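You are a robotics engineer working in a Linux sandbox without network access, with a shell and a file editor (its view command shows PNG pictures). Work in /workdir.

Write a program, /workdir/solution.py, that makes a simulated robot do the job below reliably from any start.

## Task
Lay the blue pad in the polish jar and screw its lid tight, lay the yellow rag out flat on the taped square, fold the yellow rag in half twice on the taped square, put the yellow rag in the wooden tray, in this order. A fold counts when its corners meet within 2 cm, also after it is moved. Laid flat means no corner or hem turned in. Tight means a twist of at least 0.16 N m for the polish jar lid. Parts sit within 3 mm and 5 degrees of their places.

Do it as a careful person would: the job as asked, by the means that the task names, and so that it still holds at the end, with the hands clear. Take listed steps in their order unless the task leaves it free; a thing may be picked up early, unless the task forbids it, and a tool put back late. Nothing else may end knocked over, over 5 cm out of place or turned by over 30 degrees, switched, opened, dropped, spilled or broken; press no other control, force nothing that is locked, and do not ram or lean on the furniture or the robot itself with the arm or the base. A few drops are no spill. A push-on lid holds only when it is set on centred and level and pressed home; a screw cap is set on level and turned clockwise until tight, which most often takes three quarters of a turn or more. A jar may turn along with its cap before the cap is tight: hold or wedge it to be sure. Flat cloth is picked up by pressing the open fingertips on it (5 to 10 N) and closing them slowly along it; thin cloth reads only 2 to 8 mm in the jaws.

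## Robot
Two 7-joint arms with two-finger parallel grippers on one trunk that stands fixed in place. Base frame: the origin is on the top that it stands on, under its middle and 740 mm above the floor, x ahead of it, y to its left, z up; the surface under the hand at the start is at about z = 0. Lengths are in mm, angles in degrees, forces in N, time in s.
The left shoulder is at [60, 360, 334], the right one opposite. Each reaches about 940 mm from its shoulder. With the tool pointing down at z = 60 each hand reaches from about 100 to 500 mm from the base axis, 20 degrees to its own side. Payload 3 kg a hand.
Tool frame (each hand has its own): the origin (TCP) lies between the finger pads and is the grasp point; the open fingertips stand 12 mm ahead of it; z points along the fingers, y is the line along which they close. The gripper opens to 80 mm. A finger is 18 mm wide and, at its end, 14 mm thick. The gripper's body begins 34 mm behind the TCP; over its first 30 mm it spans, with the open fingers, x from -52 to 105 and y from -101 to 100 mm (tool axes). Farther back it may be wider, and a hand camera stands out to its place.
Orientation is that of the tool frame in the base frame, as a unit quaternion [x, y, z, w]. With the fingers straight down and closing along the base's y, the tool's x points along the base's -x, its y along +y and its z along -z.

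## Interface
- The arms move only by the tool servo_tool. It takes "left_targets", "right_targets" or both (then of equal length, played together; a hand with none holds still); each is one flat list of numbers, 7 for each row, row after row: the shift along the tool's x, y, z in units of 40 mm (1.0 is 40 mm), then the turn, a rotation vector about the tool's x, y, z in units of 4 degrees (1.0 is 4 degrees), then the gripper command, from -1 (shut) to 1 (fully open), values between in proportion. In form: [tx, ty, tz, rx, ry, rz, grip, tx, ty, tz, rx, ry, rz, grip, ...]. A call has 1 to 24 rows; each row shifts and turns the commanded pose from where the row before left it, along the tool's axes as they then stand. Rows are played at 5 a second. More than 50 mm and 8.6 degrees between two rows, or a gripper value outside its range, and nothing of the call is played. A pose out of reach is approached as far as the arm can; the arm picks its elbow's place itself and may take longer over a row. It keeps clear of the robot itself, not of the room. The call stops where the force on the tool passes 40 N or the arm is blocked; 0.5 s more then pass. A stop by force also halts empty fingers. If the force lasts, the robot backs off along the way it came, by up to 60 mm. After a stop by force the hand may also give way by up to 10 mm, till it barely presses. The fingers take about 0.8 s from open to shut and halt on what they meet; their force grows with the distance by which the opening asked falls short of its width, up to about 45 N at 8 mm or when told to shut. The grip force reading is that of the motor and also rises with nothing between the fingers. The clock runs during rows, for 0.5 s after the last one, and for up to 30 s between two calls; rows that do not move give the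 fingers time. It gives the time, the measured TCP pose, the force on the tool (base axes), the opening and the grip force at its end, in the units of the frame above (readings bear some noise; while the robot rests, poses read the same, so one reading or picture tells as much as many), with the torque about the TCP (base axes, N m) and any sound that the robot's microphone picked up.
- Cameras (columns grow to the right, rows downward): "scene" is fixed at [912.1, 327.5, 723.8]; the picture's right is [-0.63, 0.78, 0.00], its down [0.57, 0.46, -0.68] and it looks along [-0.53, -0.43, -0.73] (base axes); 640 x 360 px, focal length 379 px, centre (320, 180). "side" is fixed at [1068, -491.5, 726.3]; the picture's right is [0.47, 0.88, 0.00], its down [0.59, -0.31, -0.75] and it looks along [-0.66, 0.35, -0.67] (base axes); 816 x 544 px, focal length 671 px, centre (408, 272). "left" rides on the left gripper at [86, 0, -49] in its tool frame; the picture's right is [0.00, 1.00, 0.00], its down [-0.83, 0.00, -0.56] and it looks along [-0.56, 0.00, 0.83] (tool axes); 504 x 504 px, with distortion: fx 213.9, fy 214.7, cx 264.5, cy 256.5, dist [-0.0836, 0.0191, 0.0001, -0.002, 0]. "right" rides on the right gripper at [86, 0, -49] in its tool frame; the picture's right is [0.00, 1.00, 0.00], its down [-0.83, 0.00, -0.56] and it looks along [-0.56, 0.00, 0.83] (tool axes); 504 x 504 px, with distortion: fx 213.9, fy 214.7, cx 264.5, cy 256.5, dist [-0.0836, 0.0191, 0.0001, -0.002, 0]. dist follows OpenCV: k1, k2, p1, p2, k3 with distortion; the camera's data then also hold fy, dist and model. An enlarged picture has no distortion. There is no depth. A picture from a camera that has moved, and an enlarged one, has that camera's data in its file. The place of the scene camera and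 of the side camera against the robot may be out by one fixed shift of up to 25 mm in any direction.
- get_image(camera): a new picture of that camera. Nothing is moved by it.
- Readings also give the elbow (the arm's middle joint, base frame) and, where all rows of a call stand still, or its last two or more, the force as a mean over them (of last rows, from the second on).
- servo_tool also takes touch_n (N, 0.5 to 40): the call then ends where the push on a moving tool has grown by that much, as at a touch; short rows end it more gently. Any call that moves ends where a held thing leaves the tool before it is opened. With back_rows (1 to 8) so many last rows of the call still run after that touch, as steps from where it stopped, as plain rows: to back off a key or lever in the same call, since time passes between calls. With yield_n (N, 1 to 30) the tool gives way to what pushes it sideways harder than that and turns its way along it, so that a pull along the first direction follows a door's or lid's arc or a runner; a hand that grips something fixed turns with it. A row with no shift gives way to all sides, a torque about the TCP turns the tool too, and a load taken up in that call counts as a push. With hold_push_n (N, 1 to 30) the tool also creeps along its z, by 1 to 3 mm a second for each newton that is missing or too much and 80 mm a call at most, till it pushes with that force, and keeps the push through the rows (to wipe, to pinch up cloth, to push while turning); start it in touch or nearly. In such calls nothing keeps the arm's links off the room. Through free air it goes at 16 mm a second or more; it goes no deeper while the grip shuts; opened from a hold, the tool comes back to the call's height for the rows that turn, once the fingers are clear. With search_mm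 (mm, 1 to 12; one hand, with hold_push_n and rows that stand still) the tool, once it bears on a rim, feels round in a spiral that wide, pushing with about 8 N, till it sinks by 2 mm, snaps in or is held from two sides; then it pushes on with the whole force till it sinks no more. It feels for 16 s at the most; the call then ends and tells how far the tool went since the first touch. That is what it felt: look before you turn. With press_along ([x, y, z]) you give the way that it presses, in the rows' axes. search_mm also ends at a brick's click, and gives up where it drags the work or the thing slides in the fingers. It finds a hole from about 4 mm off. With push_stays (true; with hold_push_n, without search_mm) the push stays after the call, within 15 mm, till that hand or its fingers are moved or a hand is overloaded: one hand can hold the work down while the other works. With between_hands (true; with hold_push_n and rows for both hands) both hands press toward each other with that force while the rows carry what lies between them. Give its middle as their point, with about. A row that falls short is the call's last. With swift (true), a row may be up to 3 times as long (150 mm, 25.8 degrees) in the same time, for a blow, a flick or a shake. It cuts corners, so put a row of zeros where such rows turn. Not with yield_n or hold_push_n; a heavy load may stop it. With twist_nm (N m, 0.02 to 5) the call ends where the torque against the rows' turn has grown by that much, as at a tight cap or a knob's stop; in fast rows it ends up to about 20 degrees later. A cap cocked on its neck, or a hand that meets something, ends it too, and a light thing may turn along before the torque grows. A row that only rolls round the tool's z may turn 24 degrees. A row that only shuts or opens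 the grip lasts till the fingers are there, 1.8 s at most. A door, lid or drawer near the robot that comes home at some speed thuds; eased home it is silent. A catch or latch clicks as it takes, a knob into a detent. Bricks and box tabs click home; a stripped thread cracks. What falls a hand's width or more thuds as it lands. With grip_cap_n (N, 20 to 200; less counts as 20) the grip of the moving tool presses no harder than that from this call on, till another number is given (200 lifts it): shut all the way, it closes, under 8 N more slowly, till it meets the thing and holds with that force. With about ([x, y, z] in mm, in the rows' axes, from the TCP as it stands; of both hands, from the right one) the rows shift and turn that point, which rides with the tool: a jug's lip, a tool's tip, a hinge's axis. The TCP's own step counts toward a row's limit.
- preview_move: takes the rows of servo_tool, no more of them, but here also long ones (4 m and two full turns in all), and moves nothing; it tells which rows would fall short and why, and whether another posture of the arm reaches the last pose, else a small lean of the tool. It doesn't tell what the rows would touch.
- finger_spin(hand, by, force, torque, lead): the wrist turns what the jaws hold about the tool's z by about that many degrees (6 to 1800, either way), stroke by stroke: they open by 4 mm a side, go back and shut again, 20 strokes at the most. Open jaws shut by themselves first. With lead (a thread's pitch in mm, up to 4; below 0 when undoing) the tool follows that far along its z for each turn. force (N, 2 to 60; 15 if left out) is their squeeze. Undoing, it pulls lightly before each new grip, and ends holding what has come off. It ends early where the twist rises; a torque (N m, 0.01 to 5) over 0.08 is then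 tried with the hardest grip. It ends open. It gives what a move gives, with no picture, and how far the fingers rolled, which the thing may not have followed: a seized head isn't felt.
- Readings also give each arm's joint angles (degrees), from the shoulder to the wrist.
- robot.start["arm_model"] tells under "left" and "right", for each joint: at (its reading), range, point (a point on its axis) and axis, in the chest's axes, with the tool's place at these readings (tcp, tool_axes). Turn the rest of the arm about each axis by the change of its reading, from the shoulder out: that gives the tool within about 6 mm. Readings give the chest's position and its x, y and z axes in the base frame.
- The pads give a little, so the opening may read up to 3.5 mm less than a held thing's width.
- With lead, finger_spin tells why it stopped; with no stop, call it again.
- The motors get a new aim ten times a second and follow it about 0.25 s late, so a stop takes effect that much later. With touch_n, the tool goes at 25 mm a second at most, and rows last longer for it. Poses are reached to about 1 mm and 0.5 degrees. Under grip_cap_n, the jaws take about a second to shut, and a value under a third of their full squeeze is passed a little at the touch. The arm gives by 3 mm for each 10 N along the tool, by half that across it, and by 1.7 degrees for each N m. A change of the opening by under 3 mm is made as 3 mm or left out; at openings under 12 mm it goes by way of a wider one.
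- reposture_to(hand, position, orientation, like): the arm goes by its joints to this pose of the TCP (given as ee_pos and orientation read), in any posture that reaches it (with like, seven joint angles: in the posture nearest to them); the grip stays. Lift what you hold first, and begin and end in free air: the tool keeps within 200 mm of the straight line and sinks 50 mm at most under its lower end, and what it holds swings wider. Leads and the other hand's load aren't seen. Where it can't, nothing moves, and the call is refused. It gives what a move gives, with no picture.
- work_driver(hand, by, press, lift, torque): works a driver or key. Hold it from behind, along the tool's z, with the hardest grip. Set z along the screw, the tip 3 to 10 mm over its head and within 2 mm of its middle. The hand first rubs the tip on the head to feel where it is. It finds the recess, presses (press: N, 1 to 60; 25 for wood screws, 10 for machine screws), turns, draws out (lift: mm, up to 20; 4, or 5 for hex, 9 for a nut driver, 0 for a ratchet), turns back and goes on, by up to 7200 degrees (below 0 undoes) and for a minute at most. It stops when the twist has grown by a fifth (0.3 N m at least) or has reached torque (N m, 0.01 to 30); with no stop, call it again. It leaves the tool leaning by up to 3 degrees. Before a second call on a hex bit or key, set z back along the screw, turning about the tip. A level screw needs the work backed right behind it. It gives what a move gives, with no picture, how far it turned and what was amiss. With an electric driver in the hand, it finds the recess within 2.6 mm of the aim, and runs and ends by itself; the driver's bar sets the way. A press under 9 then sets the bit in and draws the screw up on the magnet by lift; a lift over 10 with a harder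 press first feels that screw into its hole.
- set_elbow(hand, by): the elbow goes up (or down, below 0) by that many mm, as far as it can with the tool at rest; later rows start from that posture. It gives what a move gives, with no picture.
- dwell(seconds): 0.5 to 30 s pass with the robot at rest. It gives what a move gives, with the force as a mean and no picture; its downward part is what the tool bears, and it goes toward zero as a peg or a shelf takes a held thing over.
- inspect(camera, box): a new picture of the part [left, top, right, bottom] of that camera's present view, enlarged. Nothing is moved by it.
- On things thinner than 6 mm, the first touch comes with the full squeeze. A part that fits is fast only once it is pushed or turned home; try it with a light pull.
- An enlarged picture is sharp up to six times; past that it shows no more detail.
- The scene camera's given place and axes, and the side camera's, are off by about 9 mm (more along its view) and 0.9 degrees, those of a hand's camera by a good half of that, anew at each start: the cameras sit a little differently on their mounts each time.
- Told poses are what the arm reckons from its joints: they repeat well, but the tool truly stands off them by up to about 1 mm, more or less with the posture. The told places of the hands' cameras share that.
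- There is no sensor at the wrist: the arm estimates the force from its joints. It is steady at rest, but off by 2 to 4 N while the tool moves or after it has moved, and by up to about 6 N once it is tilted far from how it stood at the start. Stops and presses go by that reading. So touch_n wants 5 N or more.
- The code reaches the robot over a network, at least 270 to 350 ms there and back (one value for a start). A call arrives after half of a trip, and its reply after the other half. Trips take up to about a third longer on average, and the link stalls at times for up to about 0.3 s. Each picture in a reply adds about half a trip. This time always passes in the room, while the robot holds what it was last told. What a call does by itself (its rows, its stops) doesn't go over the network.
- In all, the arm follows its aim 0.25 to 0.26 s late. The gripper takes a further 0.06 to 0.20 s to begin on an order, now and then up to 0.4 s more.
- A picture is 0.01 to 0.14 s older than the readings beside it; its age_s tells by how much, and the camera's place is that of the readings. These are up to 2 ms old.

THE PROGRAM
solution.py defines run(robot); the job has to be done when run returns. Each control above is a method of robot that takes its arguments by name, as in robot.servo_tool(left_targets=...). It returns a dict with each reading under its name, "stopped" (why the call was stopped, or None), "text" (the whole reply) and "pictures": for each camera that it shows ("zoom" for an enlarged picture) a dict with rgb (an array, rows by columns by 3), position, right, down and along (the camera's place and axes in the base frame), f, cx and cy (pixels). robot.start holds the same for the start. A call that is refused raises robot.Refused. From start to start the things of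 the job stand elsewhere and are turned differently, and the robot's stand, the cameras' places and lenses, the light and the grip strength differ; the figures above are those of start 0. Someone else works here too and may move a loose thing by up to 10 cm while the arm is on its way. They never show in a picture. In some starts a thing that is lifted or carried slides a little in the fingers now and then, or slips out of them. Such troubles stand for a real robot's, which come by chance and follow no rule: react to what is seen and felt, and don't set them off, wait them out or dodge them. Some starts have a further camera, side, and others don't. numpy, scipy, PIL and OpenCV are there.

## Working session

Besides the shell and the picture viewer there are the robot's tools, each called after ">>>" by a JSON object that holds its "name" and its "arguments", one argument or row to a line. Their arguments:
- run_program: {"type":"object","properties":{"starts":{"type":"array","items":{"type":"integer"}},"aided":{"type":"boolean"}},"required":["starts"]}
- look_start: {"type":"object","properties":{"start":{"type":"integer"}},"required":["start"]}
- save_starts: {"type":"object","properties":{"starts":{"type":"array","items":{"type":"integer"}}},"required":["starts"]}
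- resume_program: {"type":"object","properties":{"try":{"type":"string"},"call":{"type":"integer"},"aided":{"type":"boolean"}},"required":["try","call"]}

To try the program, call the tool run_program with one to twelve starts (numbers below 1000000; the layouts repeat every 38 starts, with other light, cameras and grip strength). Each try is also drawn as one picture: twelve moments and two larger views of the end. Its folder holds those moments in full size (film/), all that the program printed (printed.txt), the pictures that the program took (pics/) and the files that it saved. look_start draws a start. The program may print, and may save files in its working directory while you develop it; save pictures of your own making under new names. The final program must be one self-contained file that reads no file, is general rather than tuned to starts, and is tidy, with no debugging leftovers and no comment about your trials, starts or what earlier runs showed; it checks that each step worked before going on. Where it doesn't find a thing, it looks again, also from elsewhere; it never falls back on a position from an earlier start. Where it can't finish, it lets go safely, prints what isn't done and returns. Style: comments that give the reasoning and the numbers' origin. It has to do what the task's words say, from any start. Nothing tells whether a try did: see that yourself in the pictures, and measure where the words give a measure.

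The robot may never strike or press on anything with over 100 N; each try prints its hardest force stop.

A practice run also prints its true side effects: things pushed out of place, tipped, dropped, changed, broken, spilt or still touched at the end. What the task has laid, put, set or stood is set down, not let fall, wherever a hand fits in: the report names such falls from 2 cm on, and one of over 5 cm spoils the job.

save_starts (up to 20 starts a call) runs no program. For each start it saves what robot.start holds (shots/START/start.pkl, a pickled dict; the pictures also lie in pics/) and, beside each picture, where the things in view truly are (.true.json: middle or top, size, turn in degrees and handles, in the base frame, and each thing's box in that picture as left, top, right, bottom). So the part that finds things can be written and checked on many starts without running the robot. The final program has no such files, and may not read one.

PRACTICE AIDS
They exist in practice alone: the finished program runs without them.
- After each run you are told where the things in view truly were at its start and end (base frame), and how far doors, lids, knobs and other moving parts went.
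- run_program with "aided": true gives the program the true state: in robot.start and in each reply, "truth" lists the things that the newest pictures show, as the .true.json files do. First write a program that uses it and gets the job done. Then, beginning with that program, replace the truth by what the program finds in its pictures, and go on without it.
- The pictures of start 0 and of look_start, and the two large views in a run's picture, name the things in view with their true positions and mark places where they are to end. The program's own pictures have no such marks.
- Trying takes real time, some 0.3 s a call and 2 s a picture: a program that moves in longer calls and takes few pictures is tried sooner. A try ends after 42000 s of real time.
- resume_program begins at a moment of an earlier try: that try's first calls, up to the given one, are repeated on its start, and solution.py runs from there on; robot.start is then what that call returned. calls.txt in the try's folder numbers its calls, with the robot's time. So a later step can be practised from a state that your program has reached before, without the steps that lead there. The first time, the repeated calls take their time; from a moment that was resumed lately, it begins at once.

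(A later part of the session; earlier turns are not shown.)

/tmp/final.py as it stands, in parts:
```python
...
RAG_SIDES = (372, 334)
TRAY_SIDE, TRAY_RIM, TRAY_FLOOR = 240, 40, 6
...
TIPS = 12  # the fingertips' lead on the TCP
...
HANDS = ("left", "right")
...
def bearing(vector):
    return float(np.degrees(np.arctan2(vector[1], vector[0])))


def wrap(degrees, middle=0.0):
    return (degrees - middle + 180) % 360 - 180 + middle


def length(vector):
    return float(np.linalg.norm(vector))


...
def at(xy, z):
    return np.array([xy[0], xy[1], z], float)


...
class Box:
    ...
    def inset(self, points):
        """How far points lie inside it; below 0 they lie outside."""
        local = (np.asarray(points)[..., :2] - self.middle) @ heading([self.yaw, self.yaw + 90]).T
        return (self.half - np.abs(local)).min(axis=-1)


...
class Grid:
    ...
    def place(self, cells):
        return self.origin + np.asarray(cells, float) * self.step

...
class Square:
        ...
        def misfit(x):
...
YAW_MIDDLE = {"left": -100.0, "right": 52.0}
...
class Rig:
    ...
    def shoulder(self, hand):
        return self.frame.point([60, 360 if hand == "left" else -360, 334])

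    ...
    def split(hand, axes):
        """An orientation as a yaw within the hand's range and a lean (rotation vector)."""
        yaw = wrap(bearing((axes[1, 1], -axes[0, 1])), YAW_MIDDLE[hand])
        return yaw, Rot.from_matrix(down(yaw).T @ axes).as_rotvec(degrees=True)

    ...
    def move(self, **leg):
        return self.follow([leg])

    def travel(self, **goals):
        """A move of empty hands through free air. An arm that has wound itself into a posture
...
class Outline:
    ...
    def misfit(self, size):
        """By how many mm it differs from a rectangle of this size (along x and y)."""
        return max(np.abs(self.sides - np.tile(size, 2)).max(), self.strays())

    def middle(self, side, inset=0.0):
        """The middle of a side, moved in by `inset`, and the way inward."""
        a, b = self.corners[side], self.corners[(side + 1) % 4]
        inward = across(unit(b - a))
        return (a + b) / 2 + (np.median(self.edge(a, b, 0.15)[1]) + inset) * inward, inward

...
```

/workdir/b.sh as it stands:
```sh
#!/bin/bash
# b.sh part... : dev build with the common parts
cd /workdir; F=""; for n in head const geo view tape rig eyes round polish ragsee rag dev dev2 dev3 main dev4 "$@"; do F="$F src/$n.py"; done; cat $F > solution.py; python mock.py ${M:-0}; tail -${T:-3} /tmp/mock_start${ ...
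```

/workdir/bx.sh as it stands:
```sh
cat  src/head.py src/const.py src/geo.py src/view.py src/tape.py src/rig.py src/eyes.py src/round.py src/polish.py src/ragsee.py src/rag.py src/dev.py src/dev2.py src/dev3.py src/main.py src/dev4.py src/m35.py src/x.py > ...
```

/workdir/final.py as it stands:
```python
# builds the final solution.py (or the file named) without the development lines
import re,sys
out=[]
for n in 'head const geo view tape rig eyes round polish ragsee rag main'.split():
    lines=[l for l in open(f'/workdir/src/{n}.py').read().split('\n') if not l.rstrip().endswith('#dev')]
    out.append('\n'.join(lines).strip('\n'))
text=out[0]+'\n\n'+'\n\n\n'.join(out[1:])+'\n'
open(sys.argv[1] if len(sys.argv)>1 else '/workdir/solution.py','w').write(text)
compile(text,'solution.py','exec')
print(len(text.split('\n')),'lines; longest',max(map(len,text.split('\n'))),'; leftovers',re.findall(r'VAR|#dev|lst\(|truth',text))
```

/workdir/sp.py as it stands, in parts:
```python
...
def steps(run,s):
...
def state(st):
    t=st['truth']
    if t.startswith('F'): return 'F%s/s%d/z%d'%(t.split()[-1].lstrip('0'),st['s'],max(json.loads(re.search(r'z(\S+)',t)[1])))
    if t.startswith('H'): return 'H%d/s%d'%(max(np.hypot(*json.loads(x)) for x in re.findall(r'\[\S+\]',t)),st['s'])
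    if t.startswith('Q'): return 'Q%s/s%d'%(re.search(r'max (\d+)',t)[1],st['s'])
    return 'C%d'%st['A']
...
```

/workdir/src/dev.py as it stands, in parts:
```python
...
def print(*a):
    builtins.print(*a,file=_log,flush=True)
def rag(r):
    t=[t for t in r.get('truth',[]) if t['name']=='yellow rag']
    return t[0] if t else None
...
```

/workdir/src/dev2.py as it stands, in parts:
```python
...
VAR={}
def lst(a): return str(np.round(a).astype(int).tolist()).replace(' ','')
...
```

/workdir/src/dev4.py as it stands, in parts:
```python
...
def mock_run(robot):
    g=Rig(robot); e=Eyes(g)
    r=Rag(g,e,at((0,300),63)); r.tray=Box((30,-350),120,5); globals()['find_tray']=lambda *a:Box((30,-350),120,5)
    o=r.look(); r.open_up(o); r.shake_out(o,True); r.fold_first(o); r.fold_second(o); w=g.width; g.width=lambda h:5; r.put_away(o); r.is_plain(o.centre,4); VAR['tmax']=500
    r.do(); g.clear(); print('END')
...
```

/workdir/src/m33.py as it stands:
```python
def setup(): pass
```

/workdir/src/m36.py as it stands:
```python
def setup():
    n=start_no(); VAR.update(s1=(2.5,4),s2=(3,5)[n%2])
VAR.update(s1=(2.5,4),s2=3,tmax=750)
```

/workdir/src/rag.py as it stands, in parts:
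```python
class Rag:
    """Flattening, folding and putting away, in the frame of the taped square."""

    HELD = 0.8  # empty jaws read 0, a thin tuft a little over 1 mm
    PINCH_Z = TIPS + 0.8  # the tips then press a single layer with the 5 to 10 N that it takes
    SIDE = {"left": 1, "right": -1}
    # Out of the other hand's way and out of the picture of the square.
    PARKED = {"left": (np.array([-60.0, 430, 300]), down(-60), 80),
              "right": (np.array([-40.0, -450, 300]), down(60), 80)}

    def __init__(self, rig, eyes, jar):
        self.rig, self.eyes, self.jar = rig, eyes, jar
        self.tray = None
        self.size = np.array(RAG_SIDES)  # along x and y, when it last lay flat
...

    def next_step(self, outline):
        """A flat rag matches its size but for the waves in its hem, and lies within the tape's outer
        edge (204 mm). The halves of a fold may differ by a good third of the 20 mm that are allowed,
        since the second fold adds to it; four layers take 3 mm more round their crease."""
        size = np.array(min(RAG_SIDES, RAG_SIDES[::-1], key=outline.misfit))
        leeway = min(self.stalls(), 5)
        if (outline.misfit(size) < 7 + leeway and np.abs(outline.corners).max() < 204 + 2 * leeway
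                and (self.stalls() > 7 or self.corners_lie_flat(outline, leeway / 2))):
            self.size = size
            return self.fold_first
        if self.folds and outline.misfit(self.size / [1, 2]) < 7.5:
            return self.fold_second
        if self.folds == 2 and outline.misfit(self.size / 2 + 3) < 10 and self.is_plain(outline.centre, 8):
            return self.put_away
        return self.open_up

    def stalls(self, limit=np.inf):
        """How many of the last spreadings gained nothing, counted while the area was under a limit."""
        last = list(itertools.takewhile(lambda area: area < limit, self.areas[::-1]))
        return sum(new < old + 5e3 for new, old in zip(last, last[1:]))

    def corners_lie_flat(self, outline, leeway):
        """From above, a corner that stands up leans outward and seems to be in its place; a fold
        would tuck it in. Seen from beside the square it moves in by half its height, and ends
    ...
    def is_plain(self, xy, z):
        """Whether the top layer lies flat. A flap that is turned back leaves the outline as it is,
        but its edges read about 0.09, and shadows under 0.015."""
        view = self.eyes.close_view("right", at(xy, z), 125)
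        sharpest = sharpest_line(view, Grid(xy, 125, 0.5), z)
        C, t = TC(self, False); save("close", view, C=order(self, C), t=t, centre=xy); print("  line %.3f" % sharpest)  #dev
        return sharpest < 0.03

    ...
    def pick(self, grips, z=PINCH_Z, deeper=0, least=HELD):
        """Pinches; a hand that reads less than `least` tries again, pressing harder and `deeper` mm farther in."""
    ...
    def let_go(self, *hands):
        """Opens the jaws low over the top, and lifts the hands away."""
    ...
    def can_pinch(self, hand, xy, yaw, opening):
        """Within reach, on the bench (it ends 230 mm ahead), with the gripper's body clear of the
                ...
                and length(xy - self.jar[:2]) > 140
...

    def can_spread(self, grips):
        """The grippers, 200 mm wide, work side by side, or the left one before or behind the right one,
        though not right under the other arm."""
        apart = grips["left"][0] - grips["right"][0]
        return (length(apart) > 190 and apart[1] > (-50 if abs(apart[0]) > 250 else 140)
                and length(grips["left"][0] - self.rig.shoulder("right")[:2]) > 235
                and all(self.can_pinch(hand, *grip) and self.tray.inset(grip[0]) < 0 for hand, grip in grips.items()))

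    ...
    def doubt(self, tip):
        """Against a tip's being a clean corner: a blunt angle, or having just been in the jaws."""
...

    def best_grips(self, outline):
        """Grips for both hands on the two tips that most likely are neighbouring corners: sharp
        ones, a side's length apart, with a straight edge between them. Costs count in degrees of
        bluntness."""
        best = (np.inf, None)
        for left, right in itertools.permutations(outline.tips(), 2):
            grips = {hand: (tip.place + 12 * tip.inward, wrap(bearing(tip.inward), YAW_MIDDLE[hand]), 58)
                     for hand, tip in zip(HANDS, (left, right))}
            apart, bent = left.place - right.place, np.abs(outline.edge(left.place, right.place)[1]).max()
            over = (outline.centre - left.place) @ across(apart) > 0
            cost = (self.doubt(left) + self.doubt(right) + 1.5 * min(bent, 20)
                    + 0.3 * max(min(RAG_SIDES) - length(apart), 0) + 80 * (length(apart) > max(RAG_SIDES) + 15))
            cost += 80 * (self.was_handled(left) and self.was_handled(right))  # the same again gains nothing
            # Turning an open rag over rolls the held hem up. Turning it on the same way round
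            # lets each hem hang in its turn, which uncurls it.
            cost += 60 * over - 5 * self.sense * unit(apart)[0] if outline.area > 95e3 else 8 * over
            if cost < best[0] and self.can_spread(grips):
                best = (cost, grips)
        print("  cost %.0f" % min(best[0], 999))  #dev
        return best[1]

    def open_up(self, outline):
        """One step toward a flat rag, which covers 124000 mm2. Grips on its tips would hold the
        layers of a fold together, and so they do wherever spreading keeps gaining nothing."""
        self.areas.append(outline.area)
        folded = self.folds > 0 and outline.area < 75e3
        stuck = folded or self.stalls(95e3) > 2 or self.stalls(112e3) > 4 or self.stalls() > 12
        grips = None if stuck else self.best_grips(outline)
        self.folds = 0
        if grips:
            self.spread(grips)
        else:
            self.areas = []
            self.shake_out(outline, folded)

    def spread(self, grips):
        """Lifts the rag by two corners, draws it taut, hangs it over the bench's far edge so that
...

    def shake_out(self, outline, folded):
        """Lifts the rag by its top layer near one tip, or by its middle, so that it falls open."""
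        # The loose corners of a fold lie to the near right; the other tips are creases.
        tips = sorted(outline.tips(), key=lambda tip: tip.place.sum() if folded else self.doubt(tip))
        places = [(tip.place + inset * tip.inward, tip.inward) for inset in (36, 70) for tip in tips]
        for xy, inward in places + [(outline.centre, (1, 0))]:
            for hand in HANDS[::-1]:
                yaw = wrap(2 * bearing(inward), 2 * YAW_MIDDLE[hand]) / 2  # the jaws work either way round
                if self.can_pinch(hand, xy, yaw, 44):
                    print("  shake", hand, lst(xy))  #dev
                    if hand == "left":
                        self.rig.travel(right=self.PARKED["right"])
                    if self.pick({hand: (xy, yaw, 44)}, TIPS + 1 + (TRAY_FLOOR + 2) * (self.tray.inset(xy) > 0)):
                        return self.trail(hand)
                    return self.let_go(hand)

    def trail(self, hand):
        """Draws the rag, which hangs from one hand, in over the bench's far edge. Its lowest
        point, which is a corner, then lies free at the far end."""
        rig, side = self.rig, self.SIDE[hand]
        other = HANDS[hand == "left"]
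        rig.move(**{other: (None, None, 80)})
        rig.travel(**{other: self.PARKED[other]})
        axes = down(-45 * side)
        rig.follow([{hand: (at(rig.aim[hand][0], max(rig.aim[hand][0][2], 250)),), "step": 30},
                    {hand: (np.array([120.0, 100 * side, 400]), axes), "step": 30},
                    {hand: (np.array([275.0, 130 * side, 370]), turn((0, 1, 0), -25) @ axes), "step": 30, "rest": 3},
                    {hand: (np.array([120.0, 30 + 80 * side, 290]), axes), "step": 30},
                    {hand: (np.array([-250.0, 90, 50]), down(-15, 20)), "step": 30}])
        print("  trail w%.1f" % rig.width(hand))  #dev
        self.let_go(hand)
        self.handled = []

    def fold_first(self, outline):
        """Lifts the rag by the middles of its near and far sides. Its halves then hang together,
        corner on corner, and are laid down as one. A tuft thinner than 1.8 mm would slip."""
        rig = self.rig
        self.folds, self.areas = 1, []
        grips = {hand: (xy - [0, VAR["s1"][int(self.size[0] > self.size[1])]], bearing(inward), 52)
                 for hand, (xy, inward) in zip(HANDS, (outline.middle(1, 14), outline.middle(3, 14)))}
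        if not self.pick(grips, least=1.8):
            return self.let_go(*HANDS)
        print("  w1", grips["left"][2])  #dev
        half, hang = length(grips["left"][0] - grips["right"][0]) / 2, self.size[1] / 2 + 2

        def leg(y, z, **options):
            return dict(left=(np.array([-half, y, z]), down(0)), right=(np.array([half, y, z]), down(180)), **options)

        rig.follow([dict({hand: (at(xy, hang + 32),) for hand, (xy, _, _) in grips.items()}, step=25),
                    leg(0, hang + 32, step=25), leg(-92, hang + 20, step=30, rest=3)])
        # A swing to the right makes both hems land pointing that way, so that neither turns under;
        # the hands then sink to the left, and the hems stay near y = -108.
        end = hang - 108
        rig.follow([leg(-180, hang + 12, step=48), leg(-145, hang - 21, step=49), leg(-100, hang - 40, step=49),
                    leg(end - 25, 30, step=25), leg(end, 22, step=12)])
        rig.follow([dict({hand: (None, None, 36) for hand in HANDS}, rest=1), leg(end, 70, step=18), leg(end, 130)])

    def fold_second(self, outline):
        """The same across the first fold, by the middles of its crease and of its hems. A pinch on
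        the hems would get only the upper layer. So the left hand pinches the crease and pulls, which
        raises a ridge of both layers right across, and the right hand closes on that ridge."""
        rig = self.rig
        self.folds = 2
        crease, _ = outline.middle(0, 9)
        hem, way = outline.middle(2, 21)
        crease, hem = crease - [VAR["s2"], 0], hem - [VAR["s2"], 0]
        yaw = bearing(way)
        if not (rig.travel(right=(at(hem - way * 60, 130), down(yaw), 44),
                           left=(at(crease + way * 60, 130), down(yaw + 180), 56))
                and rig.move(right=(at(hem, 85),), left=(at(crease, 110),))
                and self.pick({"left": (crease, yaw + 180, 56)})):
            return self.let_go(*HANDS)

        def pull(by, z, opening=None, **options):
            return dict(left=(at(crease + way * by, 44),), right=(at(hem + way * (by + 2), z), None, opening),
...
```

View /tmp/a.png

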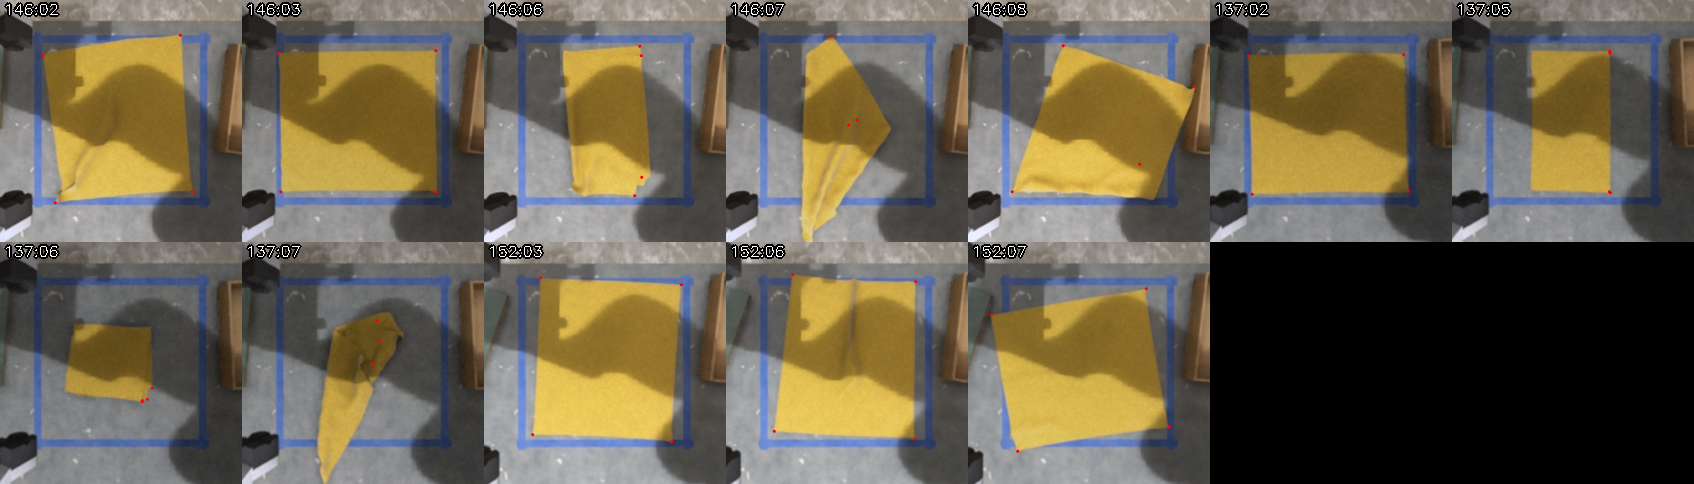

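```bash
cd /workdir && cat > t_pinch.py <<'EOF'
import sys,glob,re
from sp import *
for run in sys.argv[1:]:
    for s in sorted(int(f.split('start')[1]) for f in glob.glob(f'runs/{run}_start*')):
        out=[]
        for c in steps(run,s):
            P=[l for l in c['lines'] if l.startswith('pinch')]
            if not P: continue
            st=[l.split()[1] for l in c['lines'] if l.startswith('STEP')]
            k={'open_up':'o','fold_first':'F1','fold_second':'F2','put_away':'P'}.get(st[0],'?') if st else '?'
            if k=='o' and not c['before']['truth'].startswith('F'): k='c'
            if k=='F1': k+='/%d'%c['before']['sides'][0]
            out.append(k+':'+'>'.join(','.join(x[1:] for x in p.split()[2:]) for p in P)+('='+state(c['after']) if k.startswith('F1') else ''))
        print(s,*out)
EOF
python t_pinch.py 042 048 049 050 | cut -c1-300
```

```text
100
101 c:2.9,2.3 o:1.9,2.1 o:1.7,1.9 o:2.1,1.9 F1/335:0.0,2.9>2.9=H3/s2 F2:3.6 P:6.1
102 c:3.0,2.1 o:1.8,2.1 F1/334:0.0,3.0>0.0>3.0=H3/s4 F2:0.0>6.0 P:6.3
103 c:3.2,2.2 o:0.0,2.2>2.5 o:1.8,1.8 o:5.8,1.8 F1/337:0.0,0.0>2.9,2.5=H8/s5 F2:4.0 P:5.0
104 c:3.1,1.9 o:2.2,1.9 o:2.2,1.9 F1/377:3.1,2.8=H9/s5 F2:2.5 P:5.3
105 c:2.7,2.4 F1/373:3.0,2.7=H10/s5 F2:6.2 P:6.5
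106 c:3.2,1.9 o:1.9,2.2 F1/334:3.2,2.9=H13/s11 c:3.5 c:2.9,1.9 o:2.2,1.9 o:2.2,1.6 F1/336:2.9,2.9=H3/s2 F2:4.2 P:4.8
107 c:3.0,2.3 o:2.3,2.0 o:1.8,2.0 F1/378:2.9,2.9=H9/s5 F2:6.2 P:4.4
108 c:2.3,2.0 o:2.3,2.0 o:2.0,2.0 F1/370:3.1,2.7=H3/s3 F2:5.5 P:4.3
109
110 c:3.3,2.7 o:0.0,2.4>2.4 o:1.8,2.1 o:1.5,1.8 F1/333:0.9,3.0=C36 c:3.0 c:2.7,3.0 c:3.0,2.1 c:3.0,3.9 c:4.8 c:0.0,0.0>0.0,0.0>3.3,4.2 c:0.0,0.0>0.0,0.0>0.0,0.0 c:0.0,0.0>0.0,0.0>0.0,0.0 c:3.0 c:3.6,4.2 c:2.7,5.7 c:2.4,2.1 o:2.7,1.8 o:2.7,2.4 o:2.4,1.8 o:2.4,2.1 o:0.0,2.4>2.4 o:2.7 c:4.2,2.7 c:2.1,1
111 c:2.9,2.2 o:2.0,2.0 o:2.2,2.0 o:2.0,2.0 F1/331:2.9,2.4=H6/s6 F2:3.3 P:4.4
112 c:3.1,2.2 o:2.2,1.9 o:1.6,1.9 o:1.6,1.9 o:1.9,1.9 F1/371:2.8,2.8=H2/s4 F2:5.9 P:4.3
113 c:3.0,2.1 o:1.8,1.8 F1/334:2.7,0.0>2.7=H6/s4 F2:5.7 P:3.6 c:3.6 c:3.6,2.1 c:2.1,1.8 c:2.1,1.8 c:2.7,1.8 c:6.6,1.8 c:2.1 c:2.7,1.8
114
115 c:2.7,1.9 o:1.1,1.9 o:1.9,1.9 o:1.1,2.1 F1/336:2.7,2.9=H7/s3 F2:0.0>5.5 P:3.4 c:2.9 c:2.3,2.5 c:0.0,1.7>2.1 c:1.9,1.5 o:1.7,1.9 o:1.9,2.1 o:1.7,1.9 o:2.1,1.9
116 c:3.1,2.0 o:1.4,2.0 F1/335:3.1,3.1=H9/s3 F2:6.1 c:3.1 c:2.0,2.4 c:3.7 c:3.1,2.4 c:2.0,4.1 c:0.0,2.7>1.7 c:2.0,2.0 o:1.7,2.0 o:2.4,1.7 o:2.0,2.0 o:2.0,2.4
117 c:2.9,1.8 o:1.8,1.8 F1/335:2.9,2.9=H8/s3 F2:5.0 P:3.6 c:2.2 c:3.2,0.0>1.8 c:1.4,2.5 o:1.8,2.5 o:1.8,1.1 o:1.8,1.4 o:1.8,1.8 F1/335:2.9,2.5=H4/s3 F2:5.0
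118 c:3.6,2.0 o:1.8,2.3 o:2.0,1.6 o:2.0,2.0 o:1.8,1.8 F1/378:2.7,3.0=H5/s3 F2:5.3 P:4.4 c:2.0 c:2.0,2.9 c:0.0,6.1>2.3 o:1.6,3.4
119 c:3.3,2.4 o:0.0,2.1>0.0>3.3 o:0.0,2.4>0.0>0.0 o:1.8,1.2 F1/369:2.7,2.7=H2/s3 F2:3.9 P:3.9 c:0.0>2.4 c:2.4,3.0 c:0.0,3.0>0.0>2.4 o:2.4,1.8 F1/372:3.0,3.0=H4/s3
120 c:2.9,2.2 o:2.0,2.0 o:2.0,1.1 o:1.5,2.4 F1/333:2.6,2.4=H5/s5 F2:4.8 P:3.3 c:2.4 c:2.9,2.0 c:0.0,2.2>0.0>0.0 c:2.2,2.6 o:0.0,2.9>1.8 o:2.0,2.9 o:2.0,0.0>3.1
123 c:2.9,1.9 o:1.9,1.9 F1/330:2.4,2.7=H2/s3 F2:5.6 P:3.1 c:2.9 c:1.5,2.4 o:0.0>2.9 c:3.7,0.0>0.0>3.2 c:2.0,2.7 c:2.2,2.2 c:2.4,1.7 c:0.0,2.2>0.0>1.5
125 c:2.6,2.2 o:0.0,2.2>2.4 o:3.6,1.4 F1/369:2.9,2.9=H5/s3 F2:6.0 P:4.1 c:9.1 c:0.0,2.2>0.0>2.6 c:2.9,1.4 c:3.4,1.9 c:2.6,2.4 c:2.9,2.4 c:2.4,1.9 c:1.9,1.9
126 c:3.0,1.9 o:3.4 c:2.7,2.2 c:2.5 c:6.8,1.8 c:3.5,0.0>1.9 c:3.4,2.1
121 c:2.9,2.1 o:2.1,0.0>1.9 o:1.7,1.9 F1/378:2.3,2.3=H10/s4 F2:3.4 P:6.1
122 c:3.1,2.2 o:2.2,2.0 o:1.8,2.2 F1/372:2.5,2.5=H10/s6 F2:6.1 P:4.7
124 c:3.0,2.6 F1/370:3.0,3.0=H10/s5 F2:3.3 P:6.7
127 c:3.1,2.4 o:1.9,1.9 o:1.9,1.4 F1/372:2.8,3.0=H4/s3 F2:3.4 P:6.4
128 c:3.1,2.0 o:2.0,2.0 F1/333:2.7,3.1=H6/s3 F2:3.7 P:6.5
129 c:2.9,1.9 o:1.6,1.9 F1/335:0.0,2.8>2.8=H9/s3 F2:5.7 P:6.0
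130 c:2.2,2.6 o:0.0,2.8>0.0>0.0 o:1.2,2.0 F1/333:2.8,2.8=H5/s4 F2:5.2 P:3.6
131 c:3.0,1.7 o:1.7,0.0>2.7 o:2.3,1.9 F1/375:2.9,2.9=H4/s3 F2:3.4 P:4.2
132 c:3.4,2.2 o:1.8,1.9 o:1.8,1.8 o:0.0,1.9>2.2 o:1.8,1.8 o:1.9,1.9 o:2.9,0.0>1.8 o:1.8,2.1 o:1.8,1.8 o:1.8,1.9 F1/336:0.0,2.7>0.0>2.4=H6/s5 F2:3.4
133 c:2.9,2.5 o:2.3,1.8 o:2.0,2.2 F1/376:2.9,2.9=H10/s6 F2:3.2 P:6.5
134 c:3.0,2.7 o:1.9,1.9 o:1.9,1.9 F1/371:2.7,2.7=H3/s4 F2:5.7 P:4.3
135 c:3.4,2.3 o:2.0,2.5 F1/330:2.9,3.0=H7/s2 F2:5.9 c:2.6 c:1.8,0.0>2.3 o:1.4,2.2 F1/369:2.9,3.1=H2/s4 F2:3.6 P:6.2
136 c:2.9,0.0>2.3 F1/370:2.9,2.9=H8/s4 F2:6.2 P:4.2
137 c:3.4,2.4 o:2.4,2.0 F1/332:3.1,2.7=H6/s3 F2:3.1 c:3.1 c:2.0,1.7 c:2.0,3.1 c:2.0,2.0 o:1.7,2.7 F1/336:3.1,3.1=H5/s3 F2:0.0>3.7 c:3.1 c:2.4,3.1 c:2.0,2.4
138 c:3.1,1.9 o:1.9,2.1 F1/334:0.8,2.7>2.9=H9/s3 F2:4.0 P:6.3
146 c:2.9,1.9 o:2.2,1.8 F1/331:2.2,2.8=H47/s20 c:3.5 c:2.5,2.7 c:1.6,1.8 o:0.0,0.0>0.0,0.0>4.0,2.3 o:1.8,2.3 o:2.4,1.2 F1/331:2.7,2.5=H3/s4 F2:4.8
147 c:2.9,2.2 o:2.0,2.5 F1/336:2.8,2.9=H2/s2 F2:3.5 P:4.3
148 c:2.9,2.5 F1/374:2.7,2.9=H10/s4 F2:6.5 P:6.1
151 c:3.4,2.2 o:2.4,1.9 o:2.2,1.9 F1/375:2.9,2.9=H3/s4 F2:6.2 P:4.6
152 c:2.9,1.8 o:2.3,2.3 o:2.3,1.8 F1/373:0.0,2.8>0.0>0.0=F.95/s6/z3 o:0.0,2.0>0.0>2.2 o:1.9,1.8 o:1.4,1.8 F1/336:2.8,2.8=H2/s1 F2:3.2 P:6.2
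154 c:3.5,2.0 o:2.0,2.2 F1/333:2.9,2.8=H8/s3 F2:5.5 P:4.3
161 c:2.7,2.7 o:2.4,1.8 F1/332:2.7,2.4=H2/s2 F2:3.3 P:3.9
163 c:2.8,2.3 o:0.0,0.0>2.5,1.6 o:2.3,1.8 c:0.0,0.0>0.0,0.0>3.0,2.3 c:2.3,2.1 c:0.0,0.0>0.0,0.0>0.0,0.0 c:3.0,1.8 c:2.8,1.6 c:2.3,1.6 o:1.8,2.8 o:1.6,2.3 o:1.6,1.8 o:2.5,0.0>1.8
164 c:2.8,2.0 o:2.2,2.0 o:2.2,1.8 o:1.8,2.2 F1/335:3.0,3.0=H3/s3 F2:3.6 P:4.8
```

```bash
cd /workdir && python - <<'EOF'
def rep(a,b):
    global s
    assert s.count(a)==1,(s.count(a),a)
    s=s.replace(a,b)
p='src/rag.py'; s=open(p).read()
rep('''VAR["s1"][int(self.size[0] > self.size[1])]''','2')
rep('''        crease, hem = crease - [VAR["s2"], 0], hem - [VAR["s2"], 0]
''','')
rep('A tuft thinner than 1.8 mm would slip.','A full tuft reads about 2.9 mm; one much\n        thinner has hold of only one half.')
rep('least=1.8','least=2.25')
a=s.index('    def next_step'); b=s.index('    def stalls')
s=s[:a]+'''    def next_step(self, outline):
        """The halves of a fold may differ by a good third of the 20 mm that are allowed, since the
        second fold adds to it; four layers take 3 mm more round their crease."""
        size = np.array(min(RAG_SIDES, RAG_SIDES[::-1], key=outline.misfit))
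        if self.is_laid_out(outline, size):
            self.size = size
            return self.fold_first
        if self.folds and outline.misfit(self.size / [1, 2]) < 7.5:
            return self.fold_second
        if self.folds == 2 and outline.misfit(self.size / 2 + 3) < 10 and self.is_plain(outline.centre, 8):
            return self.put_away
        return self.open_up

    def is_laid_out(self, outline, size):
        """A flat rag matches its size but for the waves in its hem, and lies within the tape's outer
        edge (204 mm). Its long side should run along x: that way round, the skew of the first fold
        offsets the slip of the second. The limits give a little where spreading gains no more."""
        stalls = self.stalls()
        leeway = min(stalls, 5)
        return (outline.misfit(size) < 7 + leeway and np.abs(outline.corners).max() < 204 + 2 * leeway
                and (stalls > 6 or size[0] > size[1]) and (stalls > 8 or self.corners_lie_flat(outline, leeway / 2)))

'''+s[b:]
rep('''        though not right under the other arm."""''','''        though not under the right elbow, which stands out ahead of its shoulder."""''')
rep('''                and length(grips["left"][0] - self.rig.shoulder("right")[:2]) > 235
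''','''                and length(grips["left"][0] - self.rig.shoulder("right")[:2] - [140, -60]) > 150
''')
rep('''        best = (np.inf, None)
        for left, right''','''        best, is_open = (np.inf, None), outline.area > self.OPEN
        for left, right''')
rep('''                    + 0.3 * max(min(RAG_SIDES) - length(apart), 0) + 80 * (length(apart) > max(RAG_SIDES) + 15))
''','''                    + 0.3 * max(min(RAG_SIDES) - length(apart), 0))
            if length(apart) > max(RAG_SIDES) + 15:  # opposite corners: these double the rag
                cost += np.inf if is_open else 80
''')
rep('''if outline.area > 95e3 else 8 * over''','''if is_open else 8 * over''')
rep('''self.stalls(95e3) > 2''','''self.stalls(self.OPEN) > 2''')
rep('''    SIDE = {"left": 1''','''    OPEN = 95e3  # mm2: three quarters of the flat rag
    SIDE = {"left": 1''')
rep('''            self.spread(grips)
        else:''','''            self.spread(grips)
        elif not stuck and outline.area > self.OPEN and length(outline.centre) > 15:
            self.draw_to_middle(outline)
        else:''')
a=s.index('    def shake_out'); b=s.index('    def trail')
s=s[:a]+'''    def pick_one(self, outline, tips):
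        """Pinches the top layer with one hand, near the first of these tips that it can get at, or
        else in the middle. Returns the hand, or None."""
        places = [(tip.place + inset * tip.inward, tip.inward) for inset in (36, 70) for tip in tips]
        for (xy, inward), hand in itertools.product(places + [(outline.centre, (1, 0))], HANDS[::-1]):
            yaw = wrap(2 * bearing(inward), 2 * YAW_MIDDLE[hand]) / 2  # the jaws work either way round
            if self.can_pinch(hand, xy, yaw, 44):
                print("  shake", hand, lst(xy))  #dev
                if hand == "left":
                    self.rig.travel(right=self.PARKED["right"])
                if self.pick({hand: (xy, yaw, 44)}, TIPS + 1 + (TRAY_FLOOR + 2) * (self.tray.inset(xy) > 0)):
                    return hand
                return self.let_go(hand)

    def draw_to_middle(self, outline):
        """Draws an open rag by its leading tip to where its corners can be got at."""
        shift = [15, 0] - outline.centre
        print("  DRAW", lst(shift))  #dev
        hand = self.pick_one(outline, sorted(outline.tips(), key=lambda tip: -tip.place @ shift))
        if hand:
            self.rig.move(**{hand: (at(self.rig.aim[hand][0][:2] + shift, 25),)}, step=15)
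            self.let_go(hand)

    def shake_out(self, outline, folded):
        """Lifts the rag by one hand, so that it falls open. The loose corners of a fold lie to the
        near right; its other tips are creases."""
        tips = sorted(outline.tips(), key=lambda tip: tip.place.sum() if folded else self.doubt(tip))
        hand = self.pick_one(outline, tips)
        if hand:
            self.trail(hand)

'''+s[b:]
open(p,'w').write(s)
p='src/dev4.py'; s=open(p).read()
rep('r.shake_out(o,True);','r.shake_out(o,True); r.draw_to_middle(o);')
open(p,'w').write(s)
open('src/m36.py','w').write('''def setup(): pass
VAR.update(tmax=900)
''')
EOF
./b.sh m36; python final.py /tmp/final.py; grep -n "" runs/050_start163/calls.txt | sed -n 105,135p | cut -c1-60
```

```text
mock ok 199 calls 525 s
  taut 396 F0 w5.0 5.0 > 5.0 5.0
SEEN t523 [332,364,332,364] s1 A121.8 | H far[0,-5] near[0,-5] top 62
END
1442 lines; longest 120 ; leftovers []
105:105 175.3 s servo_tool
106:106 175.6 s get_image
107:107 179.1 s servo_tool
108:108 179.4 s get_image
109:109 182.2 s servo_tool
110:110 186.0 s servo_tool
111:111 187.3 s servo_tool
112:112 195.0 s servo_tool
113:113 196.6 s servo_tool
114:114 201.8 s servo_tool
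115:115 206.4 s servo_tool
116:116 212.0 s servo_tool
117:117 214.6 s servo_tool
118:118 217.3 s servo_tool
119:119 219.7 s servo_tool
120:120 221.3 s reposture_to
121:121 222.8 s reposture_to
122:122 223.2 s get_image
123:123 228.0 s servo_tool
124:124 231.4 s servo_tool
125:125 232.6 s servo_tool
126:126 243.1 s servo_tool
127:127 245.5 s servo_tool
128:128 247.0 s servo_tool
129:129 258.9 s servo_tool
130:130 260.5 s servo_tool
131:131 265.1 s servo_tool
132:132 266.9 s servo_tool
133:133 272.5 s servo_tool
134:134 275.1 s servo_tool
135:135 277.7 s servo_tool
```

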